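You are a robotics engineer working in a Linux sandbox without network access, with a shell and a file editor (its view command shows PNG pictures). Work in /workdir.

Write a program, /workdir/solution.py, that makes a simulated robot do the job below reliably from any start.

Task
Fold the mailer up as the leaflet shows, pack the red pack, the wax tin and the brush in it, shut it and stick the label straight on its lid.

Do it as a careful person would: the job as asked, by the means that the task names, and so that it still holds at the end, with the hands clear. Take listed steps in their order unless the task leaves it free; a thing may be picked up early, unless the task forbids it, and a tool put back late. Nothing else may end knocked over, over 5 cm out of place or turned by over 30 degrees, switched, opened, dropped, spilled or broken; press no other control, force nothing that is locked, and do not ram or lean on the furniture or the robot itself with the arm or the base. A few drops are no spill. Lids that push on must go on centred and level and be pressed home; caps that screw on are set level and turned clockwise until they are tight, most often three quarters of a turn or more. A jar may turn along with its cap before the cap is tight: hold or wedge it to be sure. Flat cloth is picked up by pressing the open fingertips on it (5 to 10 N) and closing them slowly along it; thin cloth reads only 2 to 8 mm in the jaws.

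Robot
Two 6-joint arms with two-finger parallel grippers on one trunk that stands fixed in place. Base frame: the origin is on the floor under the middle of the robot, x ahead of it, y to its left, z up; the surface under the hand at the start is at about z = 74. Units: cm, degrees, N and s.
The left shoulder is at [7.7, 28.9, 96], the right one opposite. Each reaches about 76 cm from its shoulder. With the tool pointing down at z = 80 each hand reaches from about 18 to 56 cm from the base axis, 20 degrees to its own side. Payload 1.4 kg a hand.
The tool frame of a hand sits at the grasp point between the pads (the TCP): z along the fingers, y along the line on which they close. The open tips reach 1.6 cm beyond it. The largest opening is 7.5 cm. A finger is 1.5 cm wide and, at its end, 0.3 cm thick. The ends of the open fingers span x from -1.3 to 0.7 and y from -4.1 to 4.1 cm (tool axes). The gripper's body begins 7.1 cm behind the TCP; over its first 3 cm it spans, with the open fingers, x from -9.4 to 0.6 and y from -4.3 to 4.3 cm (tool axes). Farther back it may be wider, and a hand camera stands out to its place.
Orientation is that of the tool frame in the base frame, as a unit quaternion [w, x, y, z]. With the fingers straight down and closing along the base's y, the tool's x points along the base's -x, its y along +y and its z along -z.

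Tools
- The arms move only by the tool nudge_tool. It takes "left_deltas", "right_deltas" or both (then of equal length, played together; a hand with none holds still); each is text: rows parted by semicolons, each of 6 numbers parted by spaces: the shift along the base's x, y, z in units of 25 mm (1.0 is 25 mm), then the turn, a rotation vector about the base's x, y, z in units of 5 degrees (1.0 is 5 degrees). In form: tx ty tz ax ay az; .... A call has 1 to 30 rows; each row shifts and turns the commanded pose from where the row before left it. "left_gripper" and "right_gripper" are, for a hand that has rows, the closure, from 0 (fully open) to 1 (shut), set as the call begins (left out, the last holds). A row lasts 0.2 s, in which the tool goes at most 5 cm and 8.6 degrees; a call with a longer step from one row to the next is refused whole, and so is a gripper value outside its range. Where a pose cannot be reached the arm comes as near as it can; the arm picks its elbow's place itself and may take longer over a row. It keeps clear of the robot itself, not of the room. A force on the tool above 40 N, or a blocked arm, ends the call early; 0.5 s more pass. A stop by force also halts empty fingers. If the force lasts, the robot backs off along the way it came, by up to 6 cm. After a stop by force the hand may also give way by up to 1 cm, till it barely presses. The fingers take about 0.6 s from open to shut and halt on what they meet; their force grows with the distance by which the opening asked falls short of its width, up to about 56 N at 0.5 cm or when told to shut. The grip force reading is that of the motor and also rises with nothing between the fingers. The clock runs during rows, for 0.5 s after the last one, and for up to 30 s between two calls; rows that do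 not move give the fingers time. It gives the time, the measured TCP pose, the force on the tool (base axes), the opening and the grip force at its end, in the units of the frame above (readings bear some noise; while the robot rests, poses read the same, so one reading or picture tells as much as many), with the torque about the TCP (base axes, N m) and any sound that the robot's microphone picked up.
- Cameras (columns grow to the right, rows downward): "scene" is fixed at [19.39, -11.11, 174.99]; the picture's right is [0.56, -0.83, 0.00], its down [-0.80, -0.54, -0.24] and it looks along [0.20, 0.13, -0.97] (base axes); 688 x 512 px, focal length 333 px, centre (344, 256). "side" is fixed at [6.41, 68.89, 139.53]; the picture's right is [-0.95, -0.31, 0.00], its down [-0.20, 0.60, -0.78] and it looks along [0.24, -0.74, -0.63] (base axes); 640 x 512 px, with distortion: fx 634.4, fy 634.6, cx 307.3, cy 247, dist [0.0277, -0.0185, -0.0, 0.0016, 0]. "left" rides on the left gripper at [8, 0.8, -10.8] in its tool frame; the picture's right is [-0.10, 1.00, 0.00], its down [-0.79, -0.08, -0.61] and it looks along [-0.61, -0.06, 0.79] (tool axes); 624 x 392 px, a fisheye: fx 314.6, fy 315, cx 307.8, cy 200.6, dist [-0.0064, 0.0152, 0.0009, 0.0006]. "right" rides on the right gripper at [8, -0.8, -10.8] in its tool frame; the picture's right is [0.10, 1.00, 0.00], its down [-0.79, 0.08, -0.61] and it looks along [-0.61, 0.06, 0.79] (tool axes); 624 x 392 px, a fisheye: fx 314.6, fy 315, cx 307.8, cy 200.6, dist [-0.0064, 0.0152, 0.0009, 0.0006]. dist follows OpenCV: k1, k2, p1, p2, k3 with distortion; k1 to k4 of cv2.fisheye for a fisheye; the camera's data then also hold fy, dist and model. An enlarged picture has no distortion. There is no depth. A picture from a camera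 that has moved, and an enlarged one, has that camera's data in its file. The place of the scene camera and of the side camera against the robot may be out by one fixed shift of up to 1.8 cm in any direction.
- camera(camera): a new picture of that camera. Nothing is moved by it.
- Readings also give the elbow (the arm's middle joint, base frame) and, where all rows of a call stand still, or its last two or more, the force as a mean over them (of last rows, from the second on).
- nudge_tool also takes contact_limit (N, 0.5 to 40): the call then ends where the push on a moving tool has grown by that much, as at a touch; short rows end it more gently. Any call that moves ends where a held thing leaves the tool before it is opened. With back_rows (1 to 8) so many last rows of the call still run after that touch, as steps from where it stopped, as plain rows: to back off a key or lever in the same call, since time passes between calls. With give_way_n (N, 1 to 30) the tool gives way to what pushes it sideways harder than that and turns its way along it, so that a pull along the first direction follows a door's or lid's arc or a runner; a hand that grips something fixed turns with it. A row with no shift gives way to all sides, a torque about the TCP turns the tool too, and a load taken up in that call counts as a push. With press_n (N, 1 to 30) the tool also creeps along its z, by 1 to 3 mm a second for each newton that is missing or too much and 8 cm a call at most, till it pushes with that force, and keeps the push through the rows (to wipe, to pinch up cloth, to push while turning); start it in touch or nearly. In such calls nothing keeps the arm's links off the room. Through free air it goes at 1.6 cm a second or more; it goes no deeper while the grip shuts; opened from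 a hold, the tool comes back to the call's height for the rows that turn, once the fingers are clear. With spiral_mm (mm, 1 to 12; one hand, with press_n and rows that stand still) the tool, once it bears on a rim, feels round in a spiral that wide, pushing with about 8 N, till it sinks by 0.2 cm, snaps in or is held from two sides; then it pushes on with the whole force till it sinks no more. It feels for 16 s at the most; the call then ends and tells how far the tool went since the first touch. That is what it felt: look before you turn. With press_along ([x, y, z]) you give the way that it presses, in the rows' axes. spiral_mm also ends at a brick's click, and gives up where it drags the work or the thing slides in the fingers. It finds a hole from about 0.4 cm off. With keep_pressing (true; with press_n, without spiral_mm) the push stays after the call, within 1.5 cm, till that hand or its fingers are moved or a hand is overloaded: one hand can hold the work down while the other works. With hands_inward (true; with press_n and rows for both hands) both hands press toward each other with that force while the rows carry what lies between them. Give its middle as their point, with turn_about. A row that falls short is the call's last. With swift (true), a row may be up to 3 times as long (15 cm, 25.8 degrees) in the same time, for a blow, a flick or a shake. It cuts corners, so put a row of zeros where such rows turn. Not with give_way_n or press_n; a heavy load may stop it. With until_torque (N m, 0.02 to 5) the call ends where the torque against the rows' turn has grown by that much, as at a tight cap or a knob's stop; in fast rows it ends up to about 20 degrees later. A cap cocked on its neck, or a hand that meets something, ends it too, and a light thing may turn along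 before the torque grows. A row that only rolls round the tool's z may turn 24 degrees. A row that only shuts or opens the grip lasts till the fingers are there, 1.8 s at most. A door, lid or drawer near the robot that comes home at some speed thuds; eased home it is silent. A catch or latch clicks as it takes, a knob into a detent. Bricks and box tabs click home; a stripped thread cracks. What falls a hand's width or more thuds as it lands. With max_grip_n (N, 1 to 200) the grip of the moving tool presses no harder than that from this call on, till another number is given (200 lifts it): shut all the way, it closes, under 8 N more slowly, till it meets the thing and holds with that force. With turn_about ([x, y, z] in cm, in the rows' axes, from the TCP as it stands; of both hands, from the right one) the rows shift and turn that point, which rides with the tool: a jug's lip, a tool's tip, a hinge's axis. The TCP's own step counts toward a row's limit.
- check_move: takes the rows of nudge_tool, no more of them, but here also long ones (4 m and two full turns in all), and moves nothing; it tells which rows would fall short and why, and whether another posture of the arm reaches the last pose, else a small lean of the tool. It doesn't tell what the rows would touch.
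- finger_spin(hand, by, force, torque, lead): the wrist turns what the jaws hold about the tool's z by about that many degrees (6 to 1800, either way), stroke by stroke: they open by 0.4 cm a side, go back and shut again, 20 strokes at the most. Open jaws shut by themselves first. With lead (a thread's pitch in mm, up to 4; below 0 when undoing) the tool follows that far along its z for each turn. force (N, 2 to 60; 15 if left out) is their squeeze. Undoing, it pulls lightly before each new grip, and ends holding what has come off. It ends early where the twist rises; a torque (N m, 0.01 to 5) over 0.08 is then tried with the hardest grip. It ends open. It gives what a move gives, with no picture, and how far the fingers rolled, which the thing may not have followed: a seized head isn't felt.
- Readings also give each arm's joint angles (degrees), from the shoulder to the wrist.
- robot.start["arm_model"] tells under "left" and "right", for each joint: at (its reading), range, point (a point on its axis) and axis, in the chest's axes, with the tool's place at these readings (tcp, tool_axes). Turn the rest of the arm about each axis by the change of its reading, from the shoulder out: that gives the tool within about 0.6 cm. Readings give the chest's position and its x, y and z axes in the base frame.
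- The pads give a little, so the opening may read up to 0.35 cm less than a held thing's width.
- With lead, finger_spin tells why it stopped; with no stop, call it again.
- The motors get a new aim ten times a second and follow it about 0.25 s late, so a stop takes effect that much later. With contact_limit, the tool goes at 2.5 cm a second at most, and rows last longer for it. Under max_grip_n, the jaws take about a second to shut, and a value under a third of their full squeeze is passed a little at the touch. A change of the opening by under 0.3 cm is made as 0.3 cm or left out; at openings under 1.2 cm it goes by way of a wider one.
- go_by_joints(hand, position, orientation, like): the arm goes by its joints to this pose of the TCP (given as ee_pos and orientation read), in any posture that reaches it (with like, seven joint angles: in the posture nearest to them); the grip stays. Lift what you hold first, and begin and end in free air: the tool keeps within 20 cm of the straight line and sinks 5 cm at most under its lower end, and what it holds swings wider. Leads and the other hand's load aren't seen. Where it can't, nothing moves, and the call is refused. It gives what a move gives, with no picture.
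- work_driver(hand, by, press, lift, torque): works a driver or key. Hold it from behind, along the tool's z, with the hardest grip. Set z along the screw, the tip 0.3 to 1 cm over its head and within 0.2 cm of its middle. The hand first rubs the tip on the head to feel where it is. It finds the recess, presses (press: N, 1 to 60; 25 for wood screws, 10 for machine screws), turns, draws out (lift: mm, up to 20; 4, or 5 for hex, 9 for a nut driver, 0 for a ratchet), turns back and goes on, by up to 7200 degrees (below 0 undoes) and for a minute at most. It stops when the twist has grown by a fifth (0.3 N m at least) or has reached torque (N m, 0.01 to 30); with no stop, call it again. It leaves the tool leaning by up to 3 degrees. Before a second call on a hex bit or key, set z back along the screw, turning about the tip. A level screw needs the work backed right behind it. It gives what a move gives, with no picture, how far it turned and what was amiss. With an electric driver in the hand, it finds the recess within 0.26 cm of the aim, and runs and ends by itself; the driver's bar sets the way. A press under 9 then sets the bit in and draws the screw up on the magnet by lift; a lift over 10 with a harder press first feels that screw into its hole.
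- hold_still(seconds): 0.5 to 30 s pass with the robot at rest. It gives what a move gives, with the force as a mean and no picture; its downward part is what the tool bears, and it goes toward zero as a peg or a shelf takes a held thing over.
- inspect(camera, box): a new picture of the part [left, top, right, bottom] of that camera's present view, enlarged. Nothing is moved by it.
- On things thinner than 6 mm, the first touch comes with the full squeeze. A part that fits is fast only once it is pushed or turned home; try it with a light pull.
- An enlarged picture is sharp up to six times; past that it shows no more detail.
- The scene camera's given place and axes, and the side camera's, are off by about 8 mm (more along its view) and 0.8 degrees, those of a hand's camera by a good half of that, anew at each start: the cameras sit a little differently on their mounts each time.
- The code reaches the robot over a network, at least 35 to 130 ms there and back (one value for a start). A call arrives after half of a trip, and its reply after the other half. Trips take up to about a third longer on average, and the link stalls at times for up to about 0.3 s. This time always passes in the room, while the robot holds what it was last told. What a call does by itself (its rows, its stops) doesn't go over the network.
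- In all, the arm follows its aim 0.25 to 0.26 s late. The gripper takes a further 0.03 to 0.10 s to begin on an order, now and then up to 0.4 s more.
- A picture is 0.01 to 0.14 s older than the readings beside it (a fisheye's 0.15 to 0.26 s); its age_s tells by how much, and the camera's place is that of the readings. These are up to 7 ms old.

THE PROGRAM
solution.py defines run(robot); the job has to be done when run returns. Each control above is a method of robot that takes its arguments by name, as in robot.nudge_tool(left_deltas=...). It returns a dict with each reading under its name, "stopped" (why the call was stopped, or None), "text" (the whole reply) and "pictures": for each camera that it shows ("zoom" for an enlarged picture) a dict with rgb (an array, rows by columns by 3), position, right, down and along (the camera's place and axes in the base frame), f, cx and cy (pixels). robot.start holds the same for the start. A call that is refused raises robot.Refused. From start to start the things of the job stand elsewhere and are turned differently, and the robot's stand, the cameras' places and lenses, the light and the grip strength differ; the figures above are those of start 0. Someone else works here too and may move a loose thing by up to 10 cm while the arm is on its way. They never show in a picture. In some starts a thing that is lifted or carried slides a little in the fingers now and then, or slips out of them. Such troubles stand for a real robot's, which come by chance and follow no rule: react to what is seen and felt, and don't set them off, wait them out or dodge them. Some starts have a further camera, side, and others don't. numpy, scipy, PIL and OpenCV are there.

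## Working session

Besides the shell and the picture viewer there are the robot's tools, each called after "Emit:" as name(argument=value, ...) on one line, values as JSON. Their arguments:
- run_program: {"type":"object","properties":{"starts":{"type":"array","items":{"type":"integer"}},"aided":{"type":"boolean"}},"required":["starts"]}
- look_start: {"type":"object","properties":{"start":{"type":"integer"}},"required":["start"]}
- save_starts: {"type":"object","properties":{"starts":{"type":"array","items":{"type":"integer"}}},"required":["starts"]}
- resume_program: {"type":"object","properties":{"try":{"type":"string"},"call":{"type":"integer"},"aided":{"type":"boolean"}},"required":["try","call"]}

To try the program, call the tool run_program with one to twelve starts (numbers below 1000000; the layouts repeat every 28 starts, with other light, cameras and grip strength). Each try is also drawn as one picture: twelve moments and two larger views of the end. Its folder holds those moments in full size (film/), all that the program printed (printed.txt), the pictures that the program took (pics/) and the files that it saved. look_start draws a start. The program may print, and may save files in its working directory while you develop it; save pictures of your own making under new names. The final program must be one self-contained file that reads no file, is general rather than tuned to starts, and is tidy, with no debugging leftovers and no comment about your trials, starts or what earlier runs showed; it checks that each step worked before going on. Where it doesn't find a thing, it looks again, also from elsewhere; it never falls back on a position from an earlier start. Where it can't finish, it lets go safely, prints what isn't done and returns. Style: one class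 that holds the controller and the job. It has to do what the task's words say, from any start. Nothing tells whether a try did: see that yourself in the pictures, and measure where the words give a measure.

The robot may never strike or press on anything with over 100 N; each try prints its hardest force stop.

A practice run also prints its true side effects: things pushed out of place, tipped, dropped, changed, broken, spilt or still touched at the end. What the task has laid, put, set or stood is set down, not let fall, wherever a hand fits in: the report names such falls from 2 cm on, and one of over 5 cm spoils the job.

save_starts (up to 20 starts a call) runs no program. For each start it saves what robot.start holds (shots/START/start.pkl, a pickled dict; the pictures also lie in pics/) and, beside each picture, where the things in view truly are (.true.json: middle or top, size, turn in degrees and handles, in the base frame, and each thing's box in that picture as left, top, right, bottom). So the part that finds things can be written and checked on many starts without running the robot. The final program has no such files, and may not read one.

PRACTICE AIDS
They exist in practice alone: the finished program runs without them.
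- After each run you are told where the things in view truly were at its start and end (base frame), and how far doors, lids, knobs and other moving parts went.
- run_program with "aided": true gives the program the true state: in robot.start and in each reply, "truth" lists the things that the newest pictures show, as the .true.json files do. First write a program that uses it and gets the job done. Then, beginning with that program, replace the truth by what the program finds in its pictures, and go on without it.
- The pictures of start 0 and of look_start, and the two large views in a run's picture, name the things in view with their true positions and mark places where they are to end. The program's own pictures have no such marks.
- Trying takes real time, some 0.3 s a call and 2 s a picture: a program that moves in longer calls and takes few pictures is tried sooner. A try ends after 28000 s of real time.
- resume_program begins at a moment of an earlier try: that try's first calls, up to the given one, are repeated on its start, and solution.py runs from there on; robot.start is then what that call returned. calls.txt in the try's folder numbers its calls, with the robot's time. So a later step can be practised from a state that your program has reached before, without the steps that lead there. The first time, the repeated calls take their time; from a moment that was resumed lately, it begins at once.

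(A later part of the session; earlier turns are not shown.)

```bash
cd /workdir/src && cat plan.py see.py const.py
```

```text
    # Making room, and packing

    def mailer_points(self, box):
        return carry(box, np.vstack([carry(panel_frame(name, self.folds), panel_points(name)) for name in PANELS]))

    def stage_poses(self, stage, box):
        for names, u, v, z, *angles in STAGES[stage][1]:
            for arm in map(self.arms.get, names):
                rotation = lean(arm, *angles)
                yield arm, box @ pose(vec(u, arm.side * v, z) - rotation @ TIP, rotation)

    def choose_place(self, stage):
        """The least cost and its place for the mailer at a stage: clear of what must stay, and in easy reach of both arms."""
        fixed = np.vstack([carry(self.things["label feeder"], solid_points("label feeder")), CHEST]
                          + [carry(self.things["leaflet"], solid_points("leaflet") + (0, side, 0)) for side in (-20, 20)])
        tree, card, best = KDTree(fixed), self.mailer_points(np.eye(4))[::3], (np.inf, None)
        places = np.vstack([place_of(self.box), block(np.arange(27, 44), np.arange(-26, 13), np.arange(-20, 31, 10))])
        costs = (places - STAGES[stage][0]) ** 2 @ vec(0.15, 0.04, 0.015)
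        costs[0] -= 2
        for index in np.argsort(costs):
            cost, box = costs[index], on_table(*places[index])
            if cost >= best[0]:
                break
            poses = list(self.stage_poses(stage, box))
            margin = 1.8 if index else 0.3
            if tree.query(carry(box, card), distance_upper_bound=2)[0].min() < margin:
                continue
            if any(clearance(arm.side, tool, 2, fixed) < 0.7 * margin for arm, tool in poses):
                continue
            for arm, tool in poses:
                angles = self.postures(arm, tool, 0.15) if cost < best[0] else None
                cost += np.inf if angles is None else 0.04 * max(0, angles[2] - 144) ** 2
            if cost < best[0]:
                best = cost, places[index]
        return best

    def make_room(self, stage):
        """Choose the mailer's place for a stage and set aside the items that would be in the way."""
        _, place = self.choose_place(stage)
        if place is None:
            raise Trouble("there is no room to work on the %s" % stage)
        swept = [self.mailer_points(on_table(*stop)) for stop in np.linspace(place_of(self.box), place, 6)]
        swept = np.vstack(swept + [hand_corners(arm.side, tool, 4) for arm, tool in self.stage_poses(stage, on_table(*place))])
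        tree = KDTree(swept[swept[:, 2] < TABLE + 4, :2])
        ahead = [name for name in ITEMS if name in self.things and tree.query(carry(self.things[name], SOLIDS[name])[:, :2])[0].min() < 1.8]
        for name in sorted(ahead, key=lambda name: self.things[name][0, 3]):
            self.carry_item(name, lambda: self.spare_places(name, swept))
        return place

    def spare_places(self, name, taken):
        """Free places on the table for an item, the handiest first."""
        taken = np.vstack([taken] + [carry(frame, solid_points(other)) for other, frame in self.things.items() if other != name])
        spots = GRID[::4, ::4][ndimage.minimum_filter(self.bare, 17)[::4, ::4]][:, :2]
        spots = spots[KDTree(taken[:, :2]).query(spots)[0] > 7.5]
        spots = sorted(spots, key=lambda spot: np.hypot(*(spot - (53, -36))))
        return [on_table(*spot, heading_of(spot - self.right.points[0, :2])) for spot in spots[:30] + spots[30:210:6]]

    def choose_grasp(self, name, targets, pitches):
        """A hold on an item with which the right arm can take it up and set it on one of the targets."""
        arm, frame = self.right, self.things[name]
        width, obstacles = min(7.5, 2 * SOLIDS[name][:, 1].max() + 2.8), self.obstacles(arm, name)
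        for shift, skew in product((0, 1.7, -1.7), (0, 18, -18)) if pitches is PITCHES else [(0, 0)]:
            options = []
            for spin, pitch, roll in block(skew + np.arange(0, 360, 30 if name == "wax tin" else 180), pitches, (0, -12, 12)):
                rotation = lean(arm, 0, pitch, roll)
                grasp = pose((0.95 + abs(roll) / 40) * UP - rotation @ (-0.25, 0, 1.3), rotation)
                tool = frame @ pose((shift, 0, 0), turn((0, 0, spin))) @ grasp
                gap = clearance(arm.side, tool, width, CHEST)
                angles = self.postures(arm, tool, 0.08) if gap > 0.8 else None
                if angles is not None and room(arm, angles, width, obstacles[obstacles[:, 0] > 16]) > 0:
                    options.append((abs(roll) + abs(pitch - 30) / 5 + abs(angles[5]) / 20 + max(0, angles[2] - 135) + 15 / gap, tool, grasp))
            for _, tool, grasp in sorted(options, key=lambda option: option[0])[:6]:
                for target in targets:
                    if self.postures(arm, target @ grasp, 0.08) is not None:
                        return tool, target, grasp, width
        return None

    def packed(self, name):
        return self.folds["left outer wall"] > 80 and np.all(np.abs(inverse(self.box) @ self.things[name])[:2, 3] < (5, 8.5))

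    def set_down(self, arm, tool, height):
        self.travel(arm, pose(height * UP) @ tool, extra=1.5, within=0.2)
        self.go(arm, pose(1.2 * UP) @ tool, 6)
        self.go(arm, pose(0.1 * UP) @ tool, 3)

    def carry_item(self, name, targets, pitches=PITCHES, height=4):
        """Take an item up and set it down on one of `targets()`, by way of a spare place if no one hold suits both."""
        arm, size = self.right, 2 * SOLIDS[name][:, 1].max()
        for _ in range(8):
            self.locate(name)
            if self.packed(name):
                return
            direct = self.choose_grasp(name, targets(), pitches)
            plan = direct or self.choose_grasp(name, self.spare_places(name, self.mailer_points(self.box)), PITCHES)
            if plan is None:
                break
            tool, target, grasp, width = plan
            try:
                self.travel(arm, pose(UP) @ tool @ pose(-2.5 * UP), width, max_grip_n=200, within=0.2)
                if self.has_moved(name):
                    continue
                self.go(arm, tool, 5)
                self.jaws(arm, 0, 14 if name == "red pack" else 28)
                self.held(arm, size - 0.7, size + 0.35)
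                del self.things[name]
                self.go(arm, pose(UP) @ tool @ pose(-3.5 * UP), 8)
                self.set_down(arm, target @ grasp, height)
                self.held(arm, size - 0.7, size + 0.6)
                self.things[name] = target
            except Trouble:
                direct = None
                if name not in self.things and arm.width > 1:
                    self.set_down(arm, tool, 4)
            self.jaws(arm, arm.width + 1)
            self.rise(arm, height)
            if direct:
                return
        raise Trouble("the %s could not be moved" % name)

    def pack(self):
        self.park(self.left)
        for name, v in zip(ITEMS, (5, -0.5, -5.5)):
            self.look("back wall", "lid", "tuck flap")
            self.retry(partial(self.carry_item, name, lambda: [self.box @ pose((0.3, v, CARD))], (32, 38), 8), 2)
            del self.things[name]

    # Seeing

    def view(self, name, points=None):
        """A new picture of a camera, enlarged around the points if any are given."""
        hidden = [cloud for arm in self.arms.values() for cloud in robot_cover(arm, self.where(arm), arm.name == name)]
        if name in HANDS:
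            return make_view(self.robot.camera(camera=name)["pictures"][name], self.camera(self.arms[name]), hidden)
        if points is None:
            picture = self.robot.camera(camera=name)["pictures"][name]
        else:
            whole = self.robot.start["pictures"][name]
            pixels = project(whole, self.scene_error @ camera_pose(whole), points)
            size = vec(*whole["rgb"].shape[1::-1])
            low = np.clip(pixels.min(0) - 0.05 * whole["f"], 0, size - 60)
            high = np.clip(pixels.max(0) + 0.05 * whole["f"], low + 60, size)
            picture = self.robot.inspect(camera=name, box=[int(x) for x in (*low, *high)])["pictures"]["zoom"]
        return make_view(picture, self.scene_error @ camera_pose(picture), hidden)

    def camera(self, arm):
        return self.where(arm) @ shifted(arm.mount, arm.errors[6:12])

    def look(self, *names):
        """Measure where the mailer is and how it is folded; the named folds have been worked on."""
        views = [self.view(name, self.mailer_points(self.box)) for name in self.cameras]
        place, names = place_of(self.box), ("base", "back wall", *names)
        fit = fit_mailer(views, [place], self.folds, names)
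        if fit.share < 0.8:
            places = place + block((0, -5, 5, -10, 10), (0, -5, 5, -10, 10), (0, -20, 20))
            names += ("front wall", "left outer wall", "right outer wall", "lid")
            fit = max(fit, fit_mailer(views, places, self.folds, names), key=lambda fit: fit.share)
        if fit.share < 0.55 or fit.count < 40:
            raise Trouble("the mailer cannot be made out")
        self.box, self.folds = fit.box, fit.folds
        return fit

    def find_blank(self):
        self.folds = dict.fromkeys(PANELS, 0.0)
        for arm in self.arms.values():
            arm.errors = ERROR_MEAN
            self.travel(arm, pose((33, 30 * arm.side, 97), lean(arm, 60, 3)), 7.5)
        places = block(np.arange(20, 51, 5), np.arange(-15, 26, 5), np.arange(-40, 41, 20))
        self.box = on_table(*search_mailer([self.view(name) for name in ("scene", *HANDS)], places, self.folds))

    def calibrate(self):
        """Learn the errors of both arms and their cameras from views of the flat blank."""
        self.find_blank()
        sightings, pictures, rims = [], {name: [] for name in HANDS}, mailer_rims({})
        for arm, poses in ((self.left, STUDY_POSES), (self.right, STUDY_POSES), (self.left, STUDY_POSES[1:3])):
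            self.park(self.other(arm))
            middle = vec(max(self.box[0, 3], 31), arm.side * max(arm.side * self.box[1, 3], -11), TABLE)
            for x, y, z, *angles in poses:
                try:
                    self.travel(arm, pose(middle + (x, arm.side * y, z), lean(arm, *angles)))
                except Trouble:
                    continue
                view = self.view(arm.name)
                fit = place_camera(view, carry(self.box, rims), 10 if len(pictures[arm.name]) < 2 else 4)
                if fit.count > 50 and fit.share > 0.8:
                    doubt = 0.1 * np.linalg.inv(fit.weight + 1e-4 * np.eye(6)) + np.diag(np.repeat([0.05, 0.1], 3) ** 2)
                    sightings.append((arm, arm.angles, arm.way, inverse(self.box) @ fit.camera, np.linalg.cholesky(np.linalg.inv(doubt)).T))
                    pictures[arm.name].append(view.picture)
                    if len(pictures[arm.name]) in (1, 2, 3, 6):
                        self.solve_errors(sightings)
            if len(pictures[arm.name]) < 7 or sightings[-1][0] is not arm:
                raise Trouble("the %s camera did not see the mailer well enough" % arm.name)
            arm.tips = find_fingertips(pictures[arm.name], shifted(arm.mount, arm.errors[6:12]))
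            misfit = self.solve_errors(sightings)
        self.log('calibrated', misfit, len(sightings))
        if misfit > 2:
            raise Trouble("the views of the mailer do not agree")
        self.calibrate_scene()
        self.park(self.left)
        self.calibrate_scene()

    def calibrate_scene(self):
        rims = carry(self.box, mailer_rims(self.folds))
        view = self.view("scene", rims[:, 0])
        fit = place_camera(view, rims, 2)
        self.log('scene', fit.count, fit.share, fit.terms)
        if fit.count > 100 and fit.share > 0.8:
            self.scene_error = fit.camera @ inverse(camera_pose(view.picture))
            self.cameras = ("scene", *HANDS)

    def solve_errors(self, sightings):
        loads = [weight_torques(arm, angles) for arm, angles, *_ in sightings]

        def misses(terms):
            box, errors = on_table(*terms[:3]), dict(zip(HANDS, terms[3:].reshape(2, -1)))
            found = [(errors[name] - ERROR_MEAN) / ERROR_SPREAD for name in HANDS]
            mounts = {name: shifted(arm.mount, errors[name][6:12]) for name, arm in self.arms.items()}
            for (arm, angles, way, camera, weight), load in zip(sightings, loads):
                found.append(weight @ difference(true_pose(arm, angles, way, errors[arm.name], load) @ mounts[arm.name], box @ camera))
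            for name, arm in self.arms.items():
                if arm.tips is not None:
                    found.append((project(self.robot.start["pictures"][name], mounts[name], FINGER_ENDS) - arm.tips).ravel())
            return np.concatenate(found)

        best = least_squares(misses, np.r_[place_of(self.box), self.left.errors, self.right.errors], loss="soft_l1", f_scale=2, ftol=1e-3)
        self.box, (self.left.errors, self.right.errors) = on_table(*best.x[:3]), best.x[3:].reshape(2, -1)
        return np.sqrt(np.mean(best.fun ** 2))

    def scan(self, arm):
        """Views of this arm's half of the table, each time from somewhat other places."""
        views, aside = [], pose(next(self.scan_shifts))
        for x, y, yaw in SURVEY_POSES:
            with suppress(Trouble):
                self.travel(arm, pose((x, y * arm.side, 95), lean(arm, yaw, 10)) @ aside, 7.5, max_grip_n=200)
                views.append(self.view(arm.name))
        if self.folds["back wall"] > 80:
            self.hover(arm, carry(self.box, (-1, 0, 3)))
            views.append(self.view(arm.name))
        self.park(arm)
        return views

    def survey(self):
        """Find the label feeder, the leaflet and the things to pack."""
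        views = self.scan(self.left) + self.scan(self.right) + [self.view(name) for name in self.cameras[:-2]]
        left = GRID[..., 1] > self.box[1, 3] + 8
        for name in ("label feeder", *ITEMS):
            frame = find_thing(views, name, ~left if name in ITEMS else left & (GRID[..., 0] > 22))
            if frame is not None:
                self.things[name] = frame
        if "label feeder" not in self.things:
            raise Trouble("the label feeder was not found")
        self.bare = top_view(views, "table", 0) > 0.5
        self.things["leaflet"] = find_leaflet(views, self.box)

    def hover(self, arm, point):
        """Bring a hand over a point, with its camera on it."""
        obstacles, heading = self.obstacles(arm), heading_of(point - arm.points[0])
        for distance in (11, 17):
            for yaw, pitch in ((0, np.clip(point[0] - 42, 5, 25)), (40, 5), (80, 5), (0, 40), (40, -15), (80, -15)):
                rotation = lean(arm, yaw - arm.side * heading, pitch)
                goal = pose(point - rotation @ (-0.5, 0, distance), rotation)
                angles = self.postures(arm, goal)
                if angles is not None and angles[2] < 140 and room(arm, angles, 7.5, obstacles) > 2:
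                    return self.travel(arm, goal, 7.5, max_grip_n=200)

    def has_moved(self, name):
        """Whether the right hand's camera misses an item at the place where it was seen."""
        frame, share = fit_solid([self.view("right")], name, [place_of(self.things[name])])
        self.log('there', name, round(share, 2), (frame - self.things[name])[:2, 3].round(1))
        return share < 0.12 or np.linalg.norm((frame - self.things[name])[:2, 3]) > 1.2

    def locate(self, name):
        """Look at an item from close by; if it is not there any more, look for it all over the table."""
        arm = self.right
        for _ in range(4):
            frame = None
            if name in self.things:
                self.hover(arm, carry(self.things[name], UP))
                frame = find_thing([self.view(arm.name)], name, np.linalg.norm(GRID - self.things[name][:3, 3], axis=-1) < 14)
            if frame is not None and np.hypot(*(frame - self.things[name])[:2, 3]) < 2.5:
                self.things[name] = frame
                return
            self.things.pop(name, None)
            if frame is None:
                frame = find_thing(self.scan(arm) + [self.view(camera) for camera in self.cameras[:-2]], name, True)
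            if frame is not None:
                self.things[name] = frame
        raise Trouble("the %s was not found" % name)


# Where each hand looks at the blank from: ahead, outward and above its middle, then yaw, pitch and roll.
STUDY_POSES = ((0, 10, 20, 0, 0, 0), (0, 6, 15, 40, 5, 0), (2, 8, 15, 90, 5, 0), (8, 4, 13, 100, 15, 10),
               (0, 10, 13, 90, 30, 0), (-4, 14, 13, 90, 46, 0), (-4, 4, 12, 60, 25, -15), (-4, 0, 12, 20, 15, 15),
               (-1, 6, 12, 0, 30, 0), (-1, 16, 12, 0, 15, 38), (0, 8, 13, 0, 26, 22), (4, 10, 13, -20, 8, 10))
# Where each hand looks over the table from: x, distance to its own side, yaw.
SURVEY_POSES = ((32, 42, 70), (46, 38, 0), (48, 22, 70), (34, 22, 70), (40, 8, 0))
# For each stage: the best place for the mailer, and the hardest hand poses as hands, u, v outward, z, yaw, pitch, roll.
STAGES = {
    "back ears": ((32, 0, 0), ((HANDS, 8.5, 15.9, 0.7, 0, 25, 30), (HANDS, 8, 10.5, 1, 0, 18, -36), (HANDS, 2.5, 8, 0.5, 50, 26, 8),
                               (HANDS, 8, 15.5, 0, 0, 10, 0))),
    "back wall": ((37, 1, 0), ((HANDS, 0, 14.5, 0.5, 80, 20, 0), (HANDS, 8.4, 9.5, 2.4, 0, -8, 0))),
    "front": ((39, 2, 0), ((HANDS, -10.8, 11.8, 2.6, 90, 40, 0), (HANDS, -5.6, 4, 4, 90, 35, 0), (HANDS, 3.2, 14.5, 1.5, 90, 20, 0))),
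    "right side": ((40, 0, 0), ((HANDS, 8.4, 9.5, 2.4, 0, 8, 0), (HANDS, 5, 9.4, 3.7, 0, 52, 0), (["left"], -1.5, 9.4, 9, 0, 38, 0),
                                (["right"], 0, 24.5, 1.2, 0, 10, 42), (["right"], -2.3, 19, 7, 0, 16, 35))),
    "left side": ((39, -3, 0), ((["left"], 0, 24.5, 1.2, 0, 10, 42), (["left"], -2.3, 10, 2.6, 0, 18, 0), (["left"], -2.3, 19, 7, 0, 16, 35),
                                (["left"], 0, 4.4, 5, 0, 30, 18), (["right"], 0, 9.4, 4, 0, 30, 0))),
    "lid": ((38, -4, 0), ((HANDS, 5.65, 4.5, 25, 90, 35, 0), (["left"], 10, 12, 11.8, 90, 54, 0),
                          (["right"], 10, 12, 11.8, 90, 68, 0))),
    "tuck": ((41, -4, 13), ((["right"], 0.4, 6.3, 7.8, 90, 66, -77), (["left"], -1, 1.5, 7.5, 90, 36, -10))),
}
PITCHES = (-42, -33, -23, -12, -4, 5, 14, 23, 32, 42, 50)
```

```bash
cd /workdir/src && cat finish.py harness.py e.py
```

```text
    # Shutting and labelling

    def hold_tuck(self, arm):
        """Take the tuck flap, and hold the lid upright and the mailer down."""
        def spot(u, z):
            return self.at((u, arm.side * 4.5, z), lean(arm, 90, 35))

        u = carry(panel_frame("tuck flap", self.folds), (26.5, 0, 0))[0]
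        self.travel(arm, spot(u, 25), 5, max_grip_n=200, within=0.25)
        self.go(arm, spot(u, 19.8))
        self.go(arm, spot(5.65, 19.8), grip=2)
        self.jaws(arm, 0)
        self.held(arm, 0.1, 0.7)
        self.go(arm, spot(5.65, 19.6), 3, 7)
        self.folds.update({"lid": 0, "tuck flap": 0})

    def wing_spot(self, arm, u, v):
        return self.at((u, arm.side * v, 11.8), lean(arm, 90, 60 - 6 * arm.side), (-0.5, -arm.side * 2.7, 1.55))

    def pinch_wing(self, arm):
        """Wrap a wing of the upright lid around with one finger, and pinch it to the lid."""
        self.travel(arm, self.wing_spot(arm, 8.5, 12), 5.4, max_grip_n=200, within=0.3)
        self.go(arm, [self.wing_spot(arm, *point) for point in ((4.5, 12), (2.1, 11.3), (1.5, 9), (2, 7.2), (2.9, 6.3))], 5)
        self.jaws(arm, 0, 40)
        self.held(arm, 0.38, 1.3)
        self.folds[arm.name + " lid wing"] = 170

    def leave_wing(self, arm):
        self.jaws(arm, 5.4)
        self.go(arm, [self.wing_spot(arm, 2.5, 8.5), self.wing_spot(arm, 2.5, 12)], 8)
        self.folds[arm.name + " lid wing"] = 92

    def crease_tuck(self, arm):
        grasp = inverse(self.box) @ self.aimed(arm)

        def spot(tilt):
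            return self.box @ about(vec(5.65, 0, 17.1), (0, -tilt, 0)) @ grasp

        top = self.reach_of(arm, spot, range(20, 66, 3))
        self.go(arm, [spot(tilt) for tilt in np.linspace(0, top, 8)], 6)
        self.peek('bent %d' % top)
        self.go(arm, [spot(tilt) for tilt in np.linspace(top, top / 2, 4)], 8)
        self.let_go(arm, 3, 5)

    def tuck_in(self):
        """The right hand leads the lid down by its edge; the left bends the flap under, so that it enters behind the front wall."""
        arm, other = self.left, self.right
        grasp, places = inverse(self.box) @ self.aimed(other), np.linspace(place_of(self.box), self.make_room("tuck"), 9)

        def hold(lid, place=places[-1]):
            return on_table(*place) @ about(vec(5.65, 0, LID), (0, -lid, 0)) @ grasp

        def flap(lower, tuck):
            frame = self.box @ panel_frame("tuck flap", {"back wall": 90, "lid": self.folds["lid"] + self.folds["back wall"] - 90 + lower, "tuck flap": tuck})
            rotation = self.box[:3, :3] @ lean(arm, 90, 36, -tuck / 12)
            return tip_at(carry(frame, (26, 1.5, 0)), rotation, vec(0.3, -3.5, 1.55)), frame[:3, :3] @ vec(0.3, 0, 2 + tuck / 40)

        def bend(*lowered):
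            self.go(other, hold(52), 5, 3)
            self.folds["lid"] = 50
            self.look("lid", "tuck flap")
            self.travel(arm, flap(0, self.folds["tuck flap"] - 25)[0], 7, max_grip_n=200, within=0.25)
            for lower, tuck in [*product([0], np.linspace(self.folds["tuck flap"] + 10, 112, 5)), *product(lowered, [112])]:
                spot, push = flap(lower, tuck)
                self.move({arm.name: spot, other.name: hold(52 + 1.15 * lower)}, 3, {arm.name: push, other.name: -push * (1, 1, 0.5)}, rest=1)
                if tuck > 111: self.peek('l%d %s' % (lower, (self.where(arm) - spot)[:3, 3].round(1)))
            self.move({arm.name: self.at((-0.5, 1.5, 14.5 - lower / 6), lean(arm, 90, 36), (0.3, 3.5, 1.55)), other.name: self.aimed(other)}, 4)
            self.folds.update({"lid": self.folds["lid"] + lower, "tuck flap": 60 + 2 * lower})
            self.travel(arm, self.at((-5, 16, 15), lean(arm, 90, 30)))

        self.stand_by(arm)
        self.go(other, [hold(*stage) for stage in zip(np.linspace(0, 52, 9), places)], 5, 3)
        for lowered in [()] + [(6, 12, 18)] * 4:
            self.held(other, 0.38, 1.3)
            try:
                bend(*lowered)
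                self.look("tuck flap")
            except Trouble:
                self.stand_by(arm)
                continue
            if lowered and self.folds["tuck flap"] > 82 and self.folds["base"] < 5:
                break
        else:
            raise Trouble("the tuck flap does not go in")
        self.folds["lid"] = 66
        self.touch_lid(5)
        self.let_go(other, 1.8, 7)
        self.folds["right lid wing"] = 100
        self.go(arm, self.lid_spot(0), 4, 8)
        self.folds.update({"lid": 90, "tuck flap": 88})
        self.rise(arm, 4)
        self.overlook("lid")

    def lid_spot(self, height):
        return self.at((-2.5, 2, LID + 0.15 + height), lean(self.left, 90, 36), (0.3, 0, 1.55))

    def touch_lid(self, force):
        height = 8.15 * np.tan(np.radians(90 - max(self.folds["lid"], 55)))
        self.travel(self.left, self.lid_spot(height + 1.5), 0, max_grip_n=200)
        self.go(self.left, self.lid_spot(height), 3, force)

    def press_lid(self):
        self.touch_lid(3)
        self.go(self.left, self.lid_spot(0), 4, 15)
        self.rise(self.left, 4)
        self.overlook("lid")

    def shut(self):
        def left_wing():
            self.hold_tuck(self.right)
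            self.pinch_wing(self.left)
            self.leave_wing(self.left)
            self.let_go(self.right, 4, up=6)
            self.overlook("lid", "tuck flap", "left lid wing")

        def right_wing():
            self.hold_tuck(self.left)
            self.pinch_wing(self.right)
            self.go(self.right, self.aimed(self.right), press=4)

        self.overlook("lid", "tuck flap")
        if not np.allclose(self.make_room("lid"), place_of(self.box)):
            self.take_side("lid")
            self.let_go(self.right, 3.5, 3, 5)
            self.overlook()
        self.insist("the lid's left wing is not folded", left_wing, lambda: self.folds["left lid wing"] > 80)
        self.insist("the lid's right wing is not folded", right_wing, lambda: self.folds["right lid wing"] > 80)
        self.crease_tuck(self.left)
        self.look("tuck flap")
        self.tuck_in()
        self.insist("the lid is not shut", self.press_lid, lambda: self.folds["lid"] > 87)

    def reaches(self, arm, tool, width):
        angles = self.postures(arm, tool, 0.05) if clearance(arm.side, tool, width, CHEST) > 0.7 else None
        return angles is not None and angles[2] < 149

    def plan_label(self):
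        """The handiest way to take the label and lay it on the lid: the hand, its two orientations and the mailer's place."""
        seat, feeder = self.things["label feeder"] @ LABEL_SEAT, carry(self.things["label feeder"], solid_points("label feeder"))
        places, lid = [place_of(self.box)] + [vec(42, -5, yaw) for yaw in (0, -14, -24, -34, -44)], block(range(-6, 7), range(-10, 11), LID)

        @lru_cache(None)
        def takes(name, *angles):
            arm, tools = self.arms[name], [seat @ tip_at((u, 0, z), label_hold(*angles)) for u, z in ((-3.5, -0.8), (-3.8, 2), (-1, 5))]
            return clearance(arm.side, tools[0], 3, feeder, 2) > 0.3 and all(map(partial(self.reaches, arm), tools, (3, 3, 0)))

        @lru_cache(None)
        def lays(name, index, *angles):
            arm, tools = self.arms[name], [tip_at((u, 0, LID + z), label_hold(*angles)) for u, z in ((-2.8, 0.9), (-6, 2.5), (0, 7))]
            boxes = [on_table(*places[index] + (0, 0, yaw)) for yaw in ((5, -5) if index else (0,))]
            return (clearance(arm.side, tools[0], 1.4, lid, 2) > 0.3
                    and all(self.reaches(arm, box @ tool, 1.4) for box in boxes for tool in tools))

        options = product((("left", 1), ("left", -1), ("right", -1)), range(-60, 61, 15), (40, 50, 60, 68, 75, 82, 88), (40, 54, 68), range(len(places)))
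        costs = {(name, flip, skew, take, lay, index): (skew / 20 + self.arms[name].side / 2) ** 2 + ((take - 45) / 14) ** 2 + lay / 14 + 2 * np.sqrt(index)
                 for (name, flip), skew, take, lay, index in options}
        for name, flip, skew, take, lay, index in sorted(costs, key=costs.get):
            if takes(name, take, skew, flip) and lays(name, index, lay, skew, flip):
                self.log('label plan', name, flip, skew, take, lay, places[index])
                return self.arms[name], (take, skew, flip), (lay, skew, flip), places[index]
        raise Trouble("the label cannot be reached")

    def take_label(self, arm, angles):
        """Get one finger under the label's free end, pinch it and peel it off."""
        def spots(*points):
            return [self.things["label feeder"] @ LABEL_SEAT @ tip_at((u, 0, z), label_hold(*angles)) for u, z in points]

        self.travel(arm, *spots((-3.8, 2.5)), 4, max_grip_n=200, within=0.2)
        self.go(arm, spots((-3.5, -0.8)), 4, within=0.2)
        self.peek('under')
        self.go(arm, spots((-3.1, 0)), 1, grip=0, max_grip_n=30, rest=5)
        self.jaws(arm, 0)
        self.peek('pinched')
        self.go(arm, spots((-2.6, 2), (-1, 5)), 3, rest=0)
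        with suppress(Trouble):
            self.go(arm, spots((0, 7.5)), 3, rest=0)
            self.go(arm, spots((1, 10)), 3)
        self.peek('peeled')

    def dab_spot(self, arm, u, height):
        return self.at((u, 0, LID + height), turn((0, 15, 0)) @ lean(arm, 80, 30), (0.3, 0, 1.55))

    def sight_label(self, arm, frame):
        """With this hand's camera near the lid's middle line, how far the label is shifted and turned from a frame."""
        lens, u = vec(8, 0, -10.8), carry(inverse(self.box), frame[:3, 3])[0] + 5 * abs(frame[2, 0])
        obstacles, options = self.obstacles(arm), []
        for (ahead, aside), angles in product(((0, 0), (0, 4), (4, 4), (0, 8), (4, 8), (0, 14)), block((50, 75, 100, 125), (-25, -15, -5, 5), (0, 15, -15))):
            goal = self.at((u + ahead, arm.side * aside, LID + 19), lean(arm, *angles), lens)
            options.append((np.arccos(unit(carry(inverse(goal), frame[:3, 3]) - lens) @ vec(-0.3, 0, 0.95)) + aside / 30, goal))
        for _, goal in sorted(options, key=lambda option: option[0]):
            angles = self.postures(arm, goal, 0.1)
            if angles is not None and room(arm, angles, 1, obstacles) > 1.3:
                self.travel(arm, goal, 0, max_grip_n=200)
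                self.log('sight', (inverse(self.box) @ self.camera(arm))[1, 3].round(), project(self.robot.start["pictures"][arm.name], self.camera(arm), carry(frame, LABEL)).round().ravel(), angles.round())
                break
        miss = find_label([self.view(name, self.mailer_points(self.box)) for name in (*self.cameras[:-2], arm.name)], frame)
        self.log('label', miss)
        if miss is None:
            raise Trouble("the label is not over the lid")
        return miss[:3]

    def fetch_label(self):
        """Take the label and set it straight over the lid; gives the hand, its way down and its way off the label."""
        self.sight_feeder()
        for _ in range(4):
            arm, take, lay, place = self.plan_label()
            if np.allclose(place, place_of(self.box)):
                break
            self.slide(place)
        self.stand_by(self.right)
        if arm is self.right:
            self.travel(self.left, pose((16, 62, 102), lean(self.left, -60, 5)))
        self.take_label(arm, take)

        def spot(u, z):
            return self.at((u, 0, LID + z), label_hold(*lay)) @ mend

        mend, arc = np.eye(4), [vec(4.25, 0) + 7.3 * cos_sin(180 - angle) for angle in np.linspace(lay[0], 6, 5)]
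        self.travel(arm, spot(*arc[0] + (0, 5)), extra=2)
        self.look()
        frame, tool = self.box @ pose((4.25, 0, LID + 2.2), turn((0, lay[0], 0))) @ pose((-4.25, 0, 0)), spot(*arc[0] + (0, 2.2))
        self.go(arm, tool, 4, within=0.15)
        for _ in range(3):
            miss = self.sight_label(self.other(arm), frame)
            self.peek('air %s' % str(self.truth.get('label', {}).get('yaw')))
            mend = inverse(tool) @ frame @ inverse(pose((*miss[:2], 0), turn((0, 0, miss[2])))) @ inverse(frame) @ tool @ mend
            self.go(arm, tool @ mend, 4, within=0.15)
            if np.all(np.abs(miss) < (0.6, 0.8, 3)):
                break
        return arm, [spot(*point) for point in arc], [spot(*point) for point in ((-4, 1.4), (-5.2, 1.8), (-6, 2.5), (-8, 3.2))]

    def lay_label(self, arm, down, away):
        """Lay the label on the lid, far end first; the other hand holds that end while this one lets go."""
        other = self.other(arm)
        with suppress(Trouble):
            self.go(arm, down, 3)
            self.travel(other, self.dab_spot(other, 3.1, 3), within=0.2)
            self.go(other, self.dab_spot(other, 3.1, 0), 3, 6)
        self.jaws(arm, 1.4)
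        with suppress(Trouble):
            self.go(arm, away[:-1], 2)
            self.go(arm, away[-1], 2)
        self.peek('left it')
        self.stand_by(arm)
        self.rise(other, 3)

    def rub_label(self, arm):
        self.look()
        self.travel(arm, self.dab_spot(arm, 2, 2), 0, max_grip_n=200)
        for u in (2, 0.6, -0.8, -2.2, -3.5):
            self.go(arm, self.dab_spot(arm, u, 1.2), rest=0)
            self.go(arm, self.dab_spot(arm, u, 0), 3, 6)
            self.rise(arm, 1)
        if abs(self.sight_label(arm, self.box @ pose(LID * UP))[2]) > 6:
            raise Trouble("the label is not straight on the lid")

    def sight_feeder(self):
        for _ in range(3):
            known = self.things["label feeder"]
            self.hover(self.left, (known @ LABEL_SEAT)[:3, 3])
            view = self.view("left")
            self.things["label feeder"] = fit_solid([view], "label feeder", place_of(known) + block((0, -5, 5), (0, -5, 5), 0))[0]
            if np.linalg.norm((known - self.things["label feeder"])[:2, 3]) < 2:
                break

    def label(self):
        arm, down, away = self.retry(self.fetch_label, 4)
        self.lay_label(arm, down, away)
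        self.retry(partial(self.rub_label, self.other(arm)))

    def run(self):
        steps = (("measuring the blank", partial(self.retry, self.calibrate)), ("finding the things", partial(self.retry, self.survey)),
                 ("folding the mailer", self.fold_up), ("packing it", self.pack), ("shutting it", self.shut), ("labelling it", self.label))
        for index, (_, step) in enumerate(steps):
            try:
                step()
                self.log('DONE', _); self.save()
            except Trouble as trouble:
                print("Stopped: %s. Not done: %s." % (trouble, ", ".join(name for name, _ in steps[index:])))
                self.withdraw()
                break
        for arm in self.arms.values():
            with suppress(Trouble):
                self.park(arm)


import pickle, glob, time, traceback
np.set_printoptions(precision=2,suppress=True,linewidth=200)
TM={}
class Dev(MailerJob):
    def __init__(s,robot,resume=None):
        MailerJob.__init__(s,SimpleNamespace(start=pickle.load(open('/workdir/runs/%s/start.pkl'%resume[0],'rb'))) if resume else robot); s.n=0; s.truth={}; s.fresh={}; s.told={}; s.tbox=None; s.start0=None
        class W:
            start=robot.start
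            def __getattr__(w,k):
                f=getattr(robot,k)
                if k=='Refused': return f
                def g(**a):
                    s.n+=1; t=time.time(); r=f(**a); TM[k]=round(TM.get(k,0)+time.time()-t,1); s.note(r)
                    for l in r['text'].split('\n'):
                        if 'heard' in l: s.log('SOUND',l[:80])
                    return r
                return g
        s.robot=W(); s.note(robot.start)
        if resume:
            d='/workdir/runs/'+resume[0]
            s.__dict__.update(pickle.load(open(d+'/state%d.pkl'%resume[1],'rb'))); s.left,s.right=s.arms.values(); s.take(robot.start); [a.__dict__.setdefault('adrift',True) for a in s.arms.values()]
            W.start=pickle.load(open(d+'/start.pkl','rb'))
        pickle.dump(dict(W.start),open('start.pkl','wb'))
    def save(s):
        pickle.dump({k:v for k,v in s.__dict__.items() if k not in('robot','reply') and not callable(v)},open('state%d.pkl'%s.n,'wb'))
    def log(s,*a):
        with open('log.txt','a') as f: print(s.n,*a,file=f)
    def note(s,r):
        F={t['name']:t for t in r.get('truth') or []}; s.fresh.update(F); s.truth.update(F)
        if 'mailer' in F: s.tbox=on_table(*F['mailer']['centre'][:2],F['mailer']['yaw']+90)
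        elif all('mailer %s wall top'%h in F for h in HANDS):
            a,c=[np.array(F['mailer %s wall top'%h]['centre']) for h in HANDS]; d=a-c
            if min(a[2],c[2])>80: s.tbox=on_table(*(a+c)[:2]/2,np.degrees(np.arctan2(-d[0],d[1])))
    def view(s,name,*a,**k):
        v=MailerJob.view(s,name,*a,**k)
        with open('views.pkl','ab') as f: pickle.dump(dict(n=s.n,name=name,picture={**v.picture,'rgb':cv2.imencode('.jpg',v.picture['rgb'][...,::-1],[1,95,cv2.IMWRITE_JPEG_SAMPLING_FACTOR,0x111111])[1]},camera=v.camera,seen=np.packbits(v.seen>0),box=s.box,folds=dict(s.folds),things=dict(s.things),tbox=s.tbox,truth=s.truth,fresh=s.fresh,asked=getattr(s,'asked',None),G=getattr(s,'G',None)),f)
        return v
    def ts(s):
        F={n[7:]:t['now'] for n,t in s.truth.items() if 'now' in t}; m=s.fresh.get('mailer',{})
        return '%s t%s '%(place_of(s.G@s.tbox).round(1),m.get('tilt','?'))+' '.join(''.join(w[0] for w in n.split()).upper()+'=%.0f'%a for n,a in sorted(F.items()) if abs(a-s.told.get(n,0))>1.9 and not s.told.update({n:a}))
    def peek(s,tag):
        if not s.PEEK: return
        s.fresh={}
        for c in HANDS: s.view(c)
        s.log(tag,s.left.width,s.right.width,s.ts()); s.save()
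    PEEK=True
    def fine(s,tag,h='right'):
        for c in ('scene',h): s.view(c)
        s.log(tag,s.left.width,s.right.width,[s.truth['mailer '+n]['now'] for n in ('front wall','back wall',h+' outer wall',h+' wall top',h+' inner wall')],'t',s.truth['mailer']['tilt'],*[carry(inverse(s.box)@s.where(a),TIP).round(1) for a in s.arms.values()]); s.save()
    def look(s,*names):
        s.fresh={}; s.asked=names
        try: fit=MailerJob.look(s,*names)
        finally: s.asked=None
        ab=lambda n:''.join(w[0] for w in n.split()).upper()
        if s.tbox is None: s.log('look',place_of(s.box).round(1),'s%.2f'%fit.share,*['%s=%.0f'%(ab(n),a) for n,a in s.folds.items() if abs(a-s.told.get(n,0))>3 and not s.told.update({n:a})])
        else:
            T={n[7:]:t['now'] for n,t in s.fresh.items() if 'now' in t}; e=place_of(inverse(s.G@s.tbox)@s.box)
            s.log('look',s.ts(),*['ERR',e.round(1)]*bool(np.abs(e/(.45,.45,2.5)).max()>1),*['s%.2f'%fit.share]*bool(fit.share<.85),*['%s?%.0f/%.0f'%(ab(n),s.folds[n],a) for n,a in T.items() if abs(s.folds[n]-a)>(4 if n in names+('back wall',) else 15)])
        s.save()
    def insist(s,w,st,d,tries=4): return MailerJob.insist(s,w,st,d,min(tries,s.MAXT))
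    MAXT=3
    def calibrate(s):
        MailerJob.calibrate(s); s.G=s.box@inverse(s.tbox) if s.tbox is not None else None
    def send(s,orders,*a,**k):
        try: return MailerJob.send(s,orders,*a,**k)
        except Trouble as e: s.log('STOP',s.left.angles[2].round(),s.right.angles[2].round(),[f.name for f in traceback.extract_stack()[-7:-2]]); raise
def _init(e,*a):
    Exception.__init__(e,*a)
    with open('log.txt','a') as f: print('  Trouble',str(e)[:100],traceback.extract_stack()[-3].name,file=f)
    TM['tr']=TM.get('tr',0)+1
    if TM['tr']>Dev.MAXTR: raise RuntimeError('too many troubles')
Dev.MAXTR=4
Trouble.__init__=_init
def run(robot):
    try: go(robot)
    except Exception as e: print('FAILED',repr(e)[:200],[(f.name,f.lineno) for f in traceback.extract_tb(e.__traceback__)[1:]])
    print(TM,round(time.process_time()))
def go(robot):
    Dev.MAXT=99; Dev.MAXTR=10
    s=Dev(robot); t=time.time(); s.run(); print(s.n,round(time.time()-t))
```

```bash
cd /workdir/src && sed -n 150,300p sight.py; grep -n "SOLIDS\|def solid_points" -A6 model.py | head -60; cat tr.sh lg.sh r.sh ed.py
```

```text
            angles = np.r_[folds[name], 0, folds["back wall"]] if name == "base" else np.r_[folds[name], np.arange(-12, 125, 6)]
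            folds[name] = max(angles, key=lambda angle: mailer_score(views, on_table(*place), mailer_rims({**folds, name: angle}))
                              - 0.01 * abs(angle - angles[0]))

    def state(terms):
        return on_table(*place + terms[:3]), {name: folds[name] + change for name, change in zip(PANELS, terms[3:])}

    @lru_cache(None)
    def rims(*terms):
        box, angles = state(terms)
        return carry(box, mailer_rims(angles))

    def model(view, terms):
        errors = terms[3 + len(PANELS):].reshape(-1, 6)[[other is view for other in views]][0]
        return shifted(view.camera, errors), rims(*terms[:3 + len(PANELS)])

    spread = [2, 2, 8] + [12 if name in loose else 0.7 for name in PANELS] + [0.1, 0.1, 0.1, 0.25, 0.25, 0.25] * len(views)
    fit = fit_outline(views, model, spread)
    fit.box, fit.folds = state(fit.terms)
    return fit


def find_fingertips(pictures, mount):
    """Pixels of the two open fingertips, which stay put in all pictures of a hand's camera."""
    brightness = np.percentile([picture["rgb"][..., 0] for picture in pictures], 70, axis=0)
    tips = []
    for left, top in project(pictures[0], mount, FINGER_ENDS).astype(int) - 20:
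        patch = cv2.resize(brightness[top:top + 40, left:left + 40], None, fx=4, fy=4)
        dark = np.argwhere(patch <= (patch[0].mean() + np.percentile(patch, 3)) / 2)
        tips.append((dark[dark[:, 0] < dark[0, 0] + 8].mean(0)[::-1] + 0.5) / 4 - 0.5 + (left, top))
    return np.array(tips)


def climb(score, start, steps, rounds=4):
    """Pattern search for the terms with the highest score."""
    terms, steps = np.array(start, float), np.diag(steps).astype(float)
    best = score(terms)
    while rounds:
        trials = terms + np.vstack([steps, -steps])
        scores = [score(trial) for trial in trials]
        if max(scores) > best:
            terms, best = trials[np.argmax(scores)], max(scores)
        else:
            steps, rounds = steps / 2, rounds - 1
    return terms, best


def evidence(view, name):
    """For each pixel, from -1 to 1, how much it looks like the named thing; 0 where it is hidden."""
    if name not in view.maps:
        redness, warmth = np.log(view.red / view.green), np.log(view.red / view.blue)
        dark = np.minimum((0.5 - np.maximum(view.red, view.green)) / 0.08, (redness + 0.3) / 0.1)
        likeness = {
            "red pack": lambda: np.minimum((redness - 0.55) / 0.2, (redness - 0.7 * warmth) / 0.1),
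            "wax tin": lambda: np.minimum((-redness - 0.28) / 0.12, (warmth - redness) / 0.06),
            "brush": lambda: np.minimum(np.maximum(dark, (redness - 0.3) / 0.05), (0.2 + 0.6 * warmth - redness) / 0.1),
            "label feeder": lambda: np.where(view.green > 1.15, 0, dark + 0.6),
            "label": lambda: np.minimum((view.blue - 0.8) / 0.2, (0.3 - warmth) / 0.2),
            "leaflet": lambda: (warmth - 0.07) / 0.05 * (view.red > 0.5),
            "table": lambda: np.minimum((0.15 - np.abs(warmth) - np.abs(redness)) / 0.05, (view.green - 0.55) / 0.1),
        }[name]()
        likeness = np.clip(likeness, -1, 1).astype(np.float32)
        if name == "red pack":
            lettering = int(4 / pixel_size(view, np.r_[view.camera[:2, 3], TABLE])) | 1
            likeness = cv2.morphologyEx(likeness, cv2.MORPH_CLOSE, cv2.getStructuringElement(cv2.MORPH_ELLIPSE, (lettering, lettering)))
        view.maps[name] = likeness * view.seen
    return view.maps[name]


def top_view(views, name, height):
    """The share of the views in which each place of GRID, at this height, looks like the named thing."""
    found, seen = 0, 0.3
    for view in views:
        points = GRID + UP * height
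        pixels = project(view.picture, view.camera, points)
        rays = view.camera[:3, 3] - points
        weight = sample(view.seen, pixels) * unit(rays)[..., 2] ** 2 * (rays @ view.camera[:3, 2] < 0)
        found, seen = found + weight * (sample(evidence(view, name), pixels) + 1) / 2, seen + weight
    return found / seen


def solid_mask(view, points):
    mask = np.zeros(view.card.shape, np.uint8)
    points = points[unit(points - view.camera[:3, 3]) @ view.camera[:3, 2] > 0.25]
    if len(points) < 3:
        return mask
    return fill(mask, cv2.convexHull(project(view.picture, view.camera, points).astype(np.float32))[:, 0])


def fit_solid(views, name, places, floor=0.0):
    """The best of the places for a loose thing, refined, and how much more it looks like the thing there than around."""
    body, label = solid_points(name) + UP * floor, carry(LABEL_SEAT, LABEL)

    def total(place, points, kind=None):
        return sum(covered(evidence(view, kind) if kind else view.seen, solid_mask(view, carry(on_table(*place), points))) for view in views)

    def score(place):
        return total(place, body, name) + (3 * total(place, label, "label") if name == "label feeder" else 0)

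    place, best = climb(score, max(places, key=score), (1, 1, 10), 5)
    wider = body * (1.6, 1.6, 1)
    around = (total(place, wider, name) - total(place, body, name)) / (total(place, wider) - total(place, body) + 1)
    return on_table(*place), ((best - 100) / (total(place, body) + 100) - around) / 2


def find_thing(views, name, allowed, floor=0.0):
    """Where a loose thing stands among the allowed places of GRID, or None."""
    size = SOLIDS[name].max(0)
    found = top_view(views, name, size[2] - 0.3 + floor)
    radius = np.linalg.norm(block(*[np.arange(-9, 9.1, 0.5)] * 2, 0), axis=1).reshape(37, 37)
    inside, ring = radius < size[1], np.abs(radius - 1.2 * size[0] - 1.2) < 0.5
    score = cv2.filter2D(found, -1, inside / inside.sum() - 1.5 * ring / ring.sum()) * allowed
    peaks = np.argwhere((score == ndimage.maximum_filter(score, 13)) & (score > 0.1))
    fits = [fit_solid(views, name, block(*GRID[i, j, :2], np.arange(-90, 90, 20)), floor)
            for i, j in sorted(peaks, key=lambda peak: score[tuple(peak)])[-3:]]
    frame, share = max(fits, key=lambda fit: fit[1], default=(None, 0))
    return frame if share > 0.25 else None


def find_leaflet(views, box):
    """Where the leaflet stands behind the blank."""
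    for view in views:
        evidence(view, "leaflet")[mailer_mask(view, project(view.picture, view.camera, carry(box, mailer_rims({})[:, 0]))) > 0] = -1
    return fit_solid(views, "leaflet", block(box[0, 3] + np.arange(28, 50, 5), np.arange(-24, 25, 8), (-20, 0, 20)))[0]


def find_label(views, frame):
    """How far the label, seen against the lid, is shifted, turned and sagging from the given frame, or None."""
    def contrast(view, terms):
        placed = frame @ about(LABEL[0], (0, terms[3], 0)) @ pose((*terms[:2], 0), turn((0, 0, terms[2])))
        inner, outer = (solid_mask(view, carry(placed, LABEL + border * np.sign(LABEL))) for border in (0, 0.7))
        return cv2.mean(view.card, outer & ~inner)[0] - cv2.mean(view.card, inner)[0]

    def score(terms):
        return sum(contrast(view, terms) for view in views) - (terms[3] / 80) ** 2

    starts = np.pad(block((0, -1.5, 1.5), (0, -1.5, 1.5), (0, -12, 12)), ((0, 0), (0, 1)))
    terms = climb(score, max(starts, key=score), (0.6, 0.6, 6, 6), 5)[0]
    return terms if max(contrast(view, terms) for view in views) > 0.7 else None


def robot_cover(arm, tool, own):
    """Clouds of points whose hulls cover what an arm hides, from its own camera or from another."""
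    fingers = [part.points for part in hand_parts(arm.side, round(arm.width, 1))[:6]]
    clouds = [carry(tool, (points[:, None] + block((0, 0.4), (-0.25, 0.4), (0, 0.3)) * vec(1, np.sign(points[:, 1].mean()), 1)).reshape(-1, 3))
              for points in fingers]
    clouds.append(carry(tool, block((-9.4, -4, 0.6), np.linspace(-7.5, 7.5, 5), (-9, -5))))
    if not own:
        spikes = unit(block(*[(-1, 0, 1)] * 3))
        clouds += [ball[:3] + spikes * (ball[3] + 1) for ball in np.vstack([arm_balls(arm, arm.angles), hand_balls(tool)[8:]])]
    return clouds + [block((4, 16.7), arm.side * (y + vec(0, 2.5, 5)), (79.2, 86.2)) for y in range(0, 42, 4)]
139:SOLIDS = {
140-    "red pack": block((-3.1, 3.1), (-2.25, 2.25), (0, 1.7)),
141-    "wax tin": np.array([(*2.5 * cos_sin(angle), z) for angle in range(0, 360, 20) for z in (0, 1.7)]),
142-    "brush": np.vstack([block((-3.5, 3.5), (-1.7, 1.7), (0, 1.0)), block((-3.1, 3.1), (-1.4, 1.4), 1.8)]),
143-    "label feeder": block((-5.9, 5.9), (-6, 6), (0, 7.5)),
144-    "leaflet": np.vstack([block(0, (-20, 20), 0), block(12, (-20, 20), 26.5)]),
145-}
--
149:def solid_points(name):
150-    """Points on and in a loose thing, about a centimetre apart."""
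151:    corners = SOLIDS[name]
152-    if name == "leaflet":
153-        return np.linspace(np.linspace(*corners[:2], 25), np.linspace(*corners[2:], 25), 18).reshape(-1, 3)
154-    grid = block(*(np.linspace(low, high, int(high - low) + 1) for low, high in zip(corners.min(0), corners.max(0))))
155-    faces = ConvexHull(corners).equations
156-    return np.vstack([corners, grid[np.abs((grid @ faces[:, :3].T + faces[:, 3]).max(1)) < 0.3]])
#!/bin/bash
# tr.sh run : troubles and stage ends
for d in $(ls -d /workdir/runs/$(printf %03d $((10#$1)))_start* | sort -V); do echo -n "## ${d##*start}: "; awk '{if ($1 ~ /^[0-9]+$/) n=$1} /Trouble/{sub(/ *Trouble /,""); gsub(/the |hand does not hold what it should/,""); if(length($0)>62) $0=substr($0,1,48) ".." $NF; printf "%s %s|", n, $0} /DONE/{printf "%s %s|", $1, toupper($3)} /STOP/{gsub(/[\x27,]/,""); printf "%s|", $0}' $d/log.txt | sed -E 's/ +/ /g'; echo; done
#!/bin/bash
# lg.sh run_start from to
d=$(ls -d /workdir/runs/$(printf %03d $((10#${1%_*})))_start${1#*_}); echo "## $1"
awk -v a=${2:-0} -v b=${3:-99999} '{if ($1 ~ /^[0-9]+$/) n=$1} n>=a && n<=b' $d/log.txt | sed -E 's/(\.[0-9]{2})[0-9]+/\1/g; s/np.float64|array//g; s/ +/ /g; s/\[ /[/g; s/ \]/]/g; s/ t0 / /; s/look //; s/'"'"'//g' | tr '\n' '|' ; echo
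#!/bin/bash
# r.sh run_start call 'code'
cd /workdir/src; printf "def go(robot):\n    s=Dev(robot,resume=('%03d_start%s',%s)); L,R=s.left,s.right\n    %s\n" $((10#${1%_*})) ${1#*_} $2 "$3" > e2.py; ./mk.sh e2.py
import re
def rep(f,a,b,n=1):
    s=open(f).read(); assert s.count(a)>=1,(f,a); assert n==0 or s.count(a)==n,(f,a,s.count(a)); open(f,'w').write(s.replace(a,b))
def put(f,name,text):
    """replace a def (method or function) by text"""
    s=open(f).read(); m=re.search(r'^( *)def %s\(.*?(?=^\1(def |@|# )|^\S|\Z)'%name,s,re.S|re.M); assert m,(f,name)
    tail=re.search(r'\n*\Z',m[0])[0]
    open(f,'w').write(s[:m.start()]+(text.strip('\n')+tail if text.strip() else '')+s[m.end():])
```

```bash
cd /workdir/src && ./tr.sh 120 | cut -c1-200 | head -120
```

```text
## 0: 63 MEASURING|86 FINDING|122 wax tin could not be moved make_room|172 wax tin could not be moved make_room|666 stopped in row 2 (right hand): force on tool pas..send|667 STOP 131.0 117.0 [fold_ri
## 1: 63 MEASURING|86 FINDING|623 left seat_tabs|658 left seat_tabs|709 FOLDING|778 no clear way for right arm to [ 34. -33. 79.] travel|778 no clear way for right arm to [ 34. -33. 79.] travel|778 no
## 2: 63 MEASURING|86 FINDING|619 stopped in row 2 (right hand): force on tool pas..send|620 STOP 130.0 109.0 [fold_right_side fold_side seat_tabs go move]|700 right side is not locked fold_right_side
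## 4:  right arm cannot reach [46. 3. 87.] travel|61 MEASURING|84 FINDING|498 stopped in row 2 (right hand): force on tool pas..send|499 STOP 134.0 115.0 [fold_right_side fold_side seat_tabs go move]|
## 5: 63 MEASURING|86 FINDING|547 left seat_tabs|583 left seat_tabs|619 left seat_tabs|655 left seat_tabs|662 left side is not locked fold_left_side|731 FOLDING|744 right carry_item|755 right carry_it
## 6:  left arm cannot reach [50. 9. 87.] travel| right arm cannot reach [51. 0. 87.] travel|59 MEASURING|82 FINDING|457 stopped in row 2 (right hand): force on tool pas..send|458 STOP 132.0 112.0 [fo
## 7: 63 MEASURING|86 FINDING|502 left seat_tabs|538 left seat_tabs|574 left seat_tabs|610 left seat_tabs|617 left side is not locked fold_left_side|620 left hand out of reach, approached as far as ar
## 8: 63 MEASURING|86 FINDING|609 stopped in row 2 (right hand): force on tool pas..send|610 STOP 125.0 122.0 [fold_right_side fold_side seat_tabs go move]|669 left seat_tabs|705 left seat_tabs|741 le
## 10: 63 MEASURING|86 FINDING|469 FOLDING|482 right carry_item|493 right carry_item|504 right carry_item|515 right carry_item|526 right carry_item|537 right carry_item|548 right carry_item|559 right 
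## 11:  right arm cannot reach [49. 0. 87.] travel|61 MEASURING|84 FINDING|540 stopped in row 2 (left hand): force on tool pass..send|541 STOP 112.0 133.0 [fold_left_side fold_side seat_tabs go move]|
## 14:  no clear way for left arm to [30. 24. 86.] travel|61 MEASURING|84 FINDING|722 left seat_tabs|757 left seat_tabs|792 left seat_tabs|828 left seat_tabs|835 left side is not locked fold_left_side
## 19: 63 MEASURING|86 FINDING|642 FOLDING|656 no clear way for right arm to [ 38. -38. 84.] travel|748 PACKING|861 SHUTTING|973 LABELLING|
```

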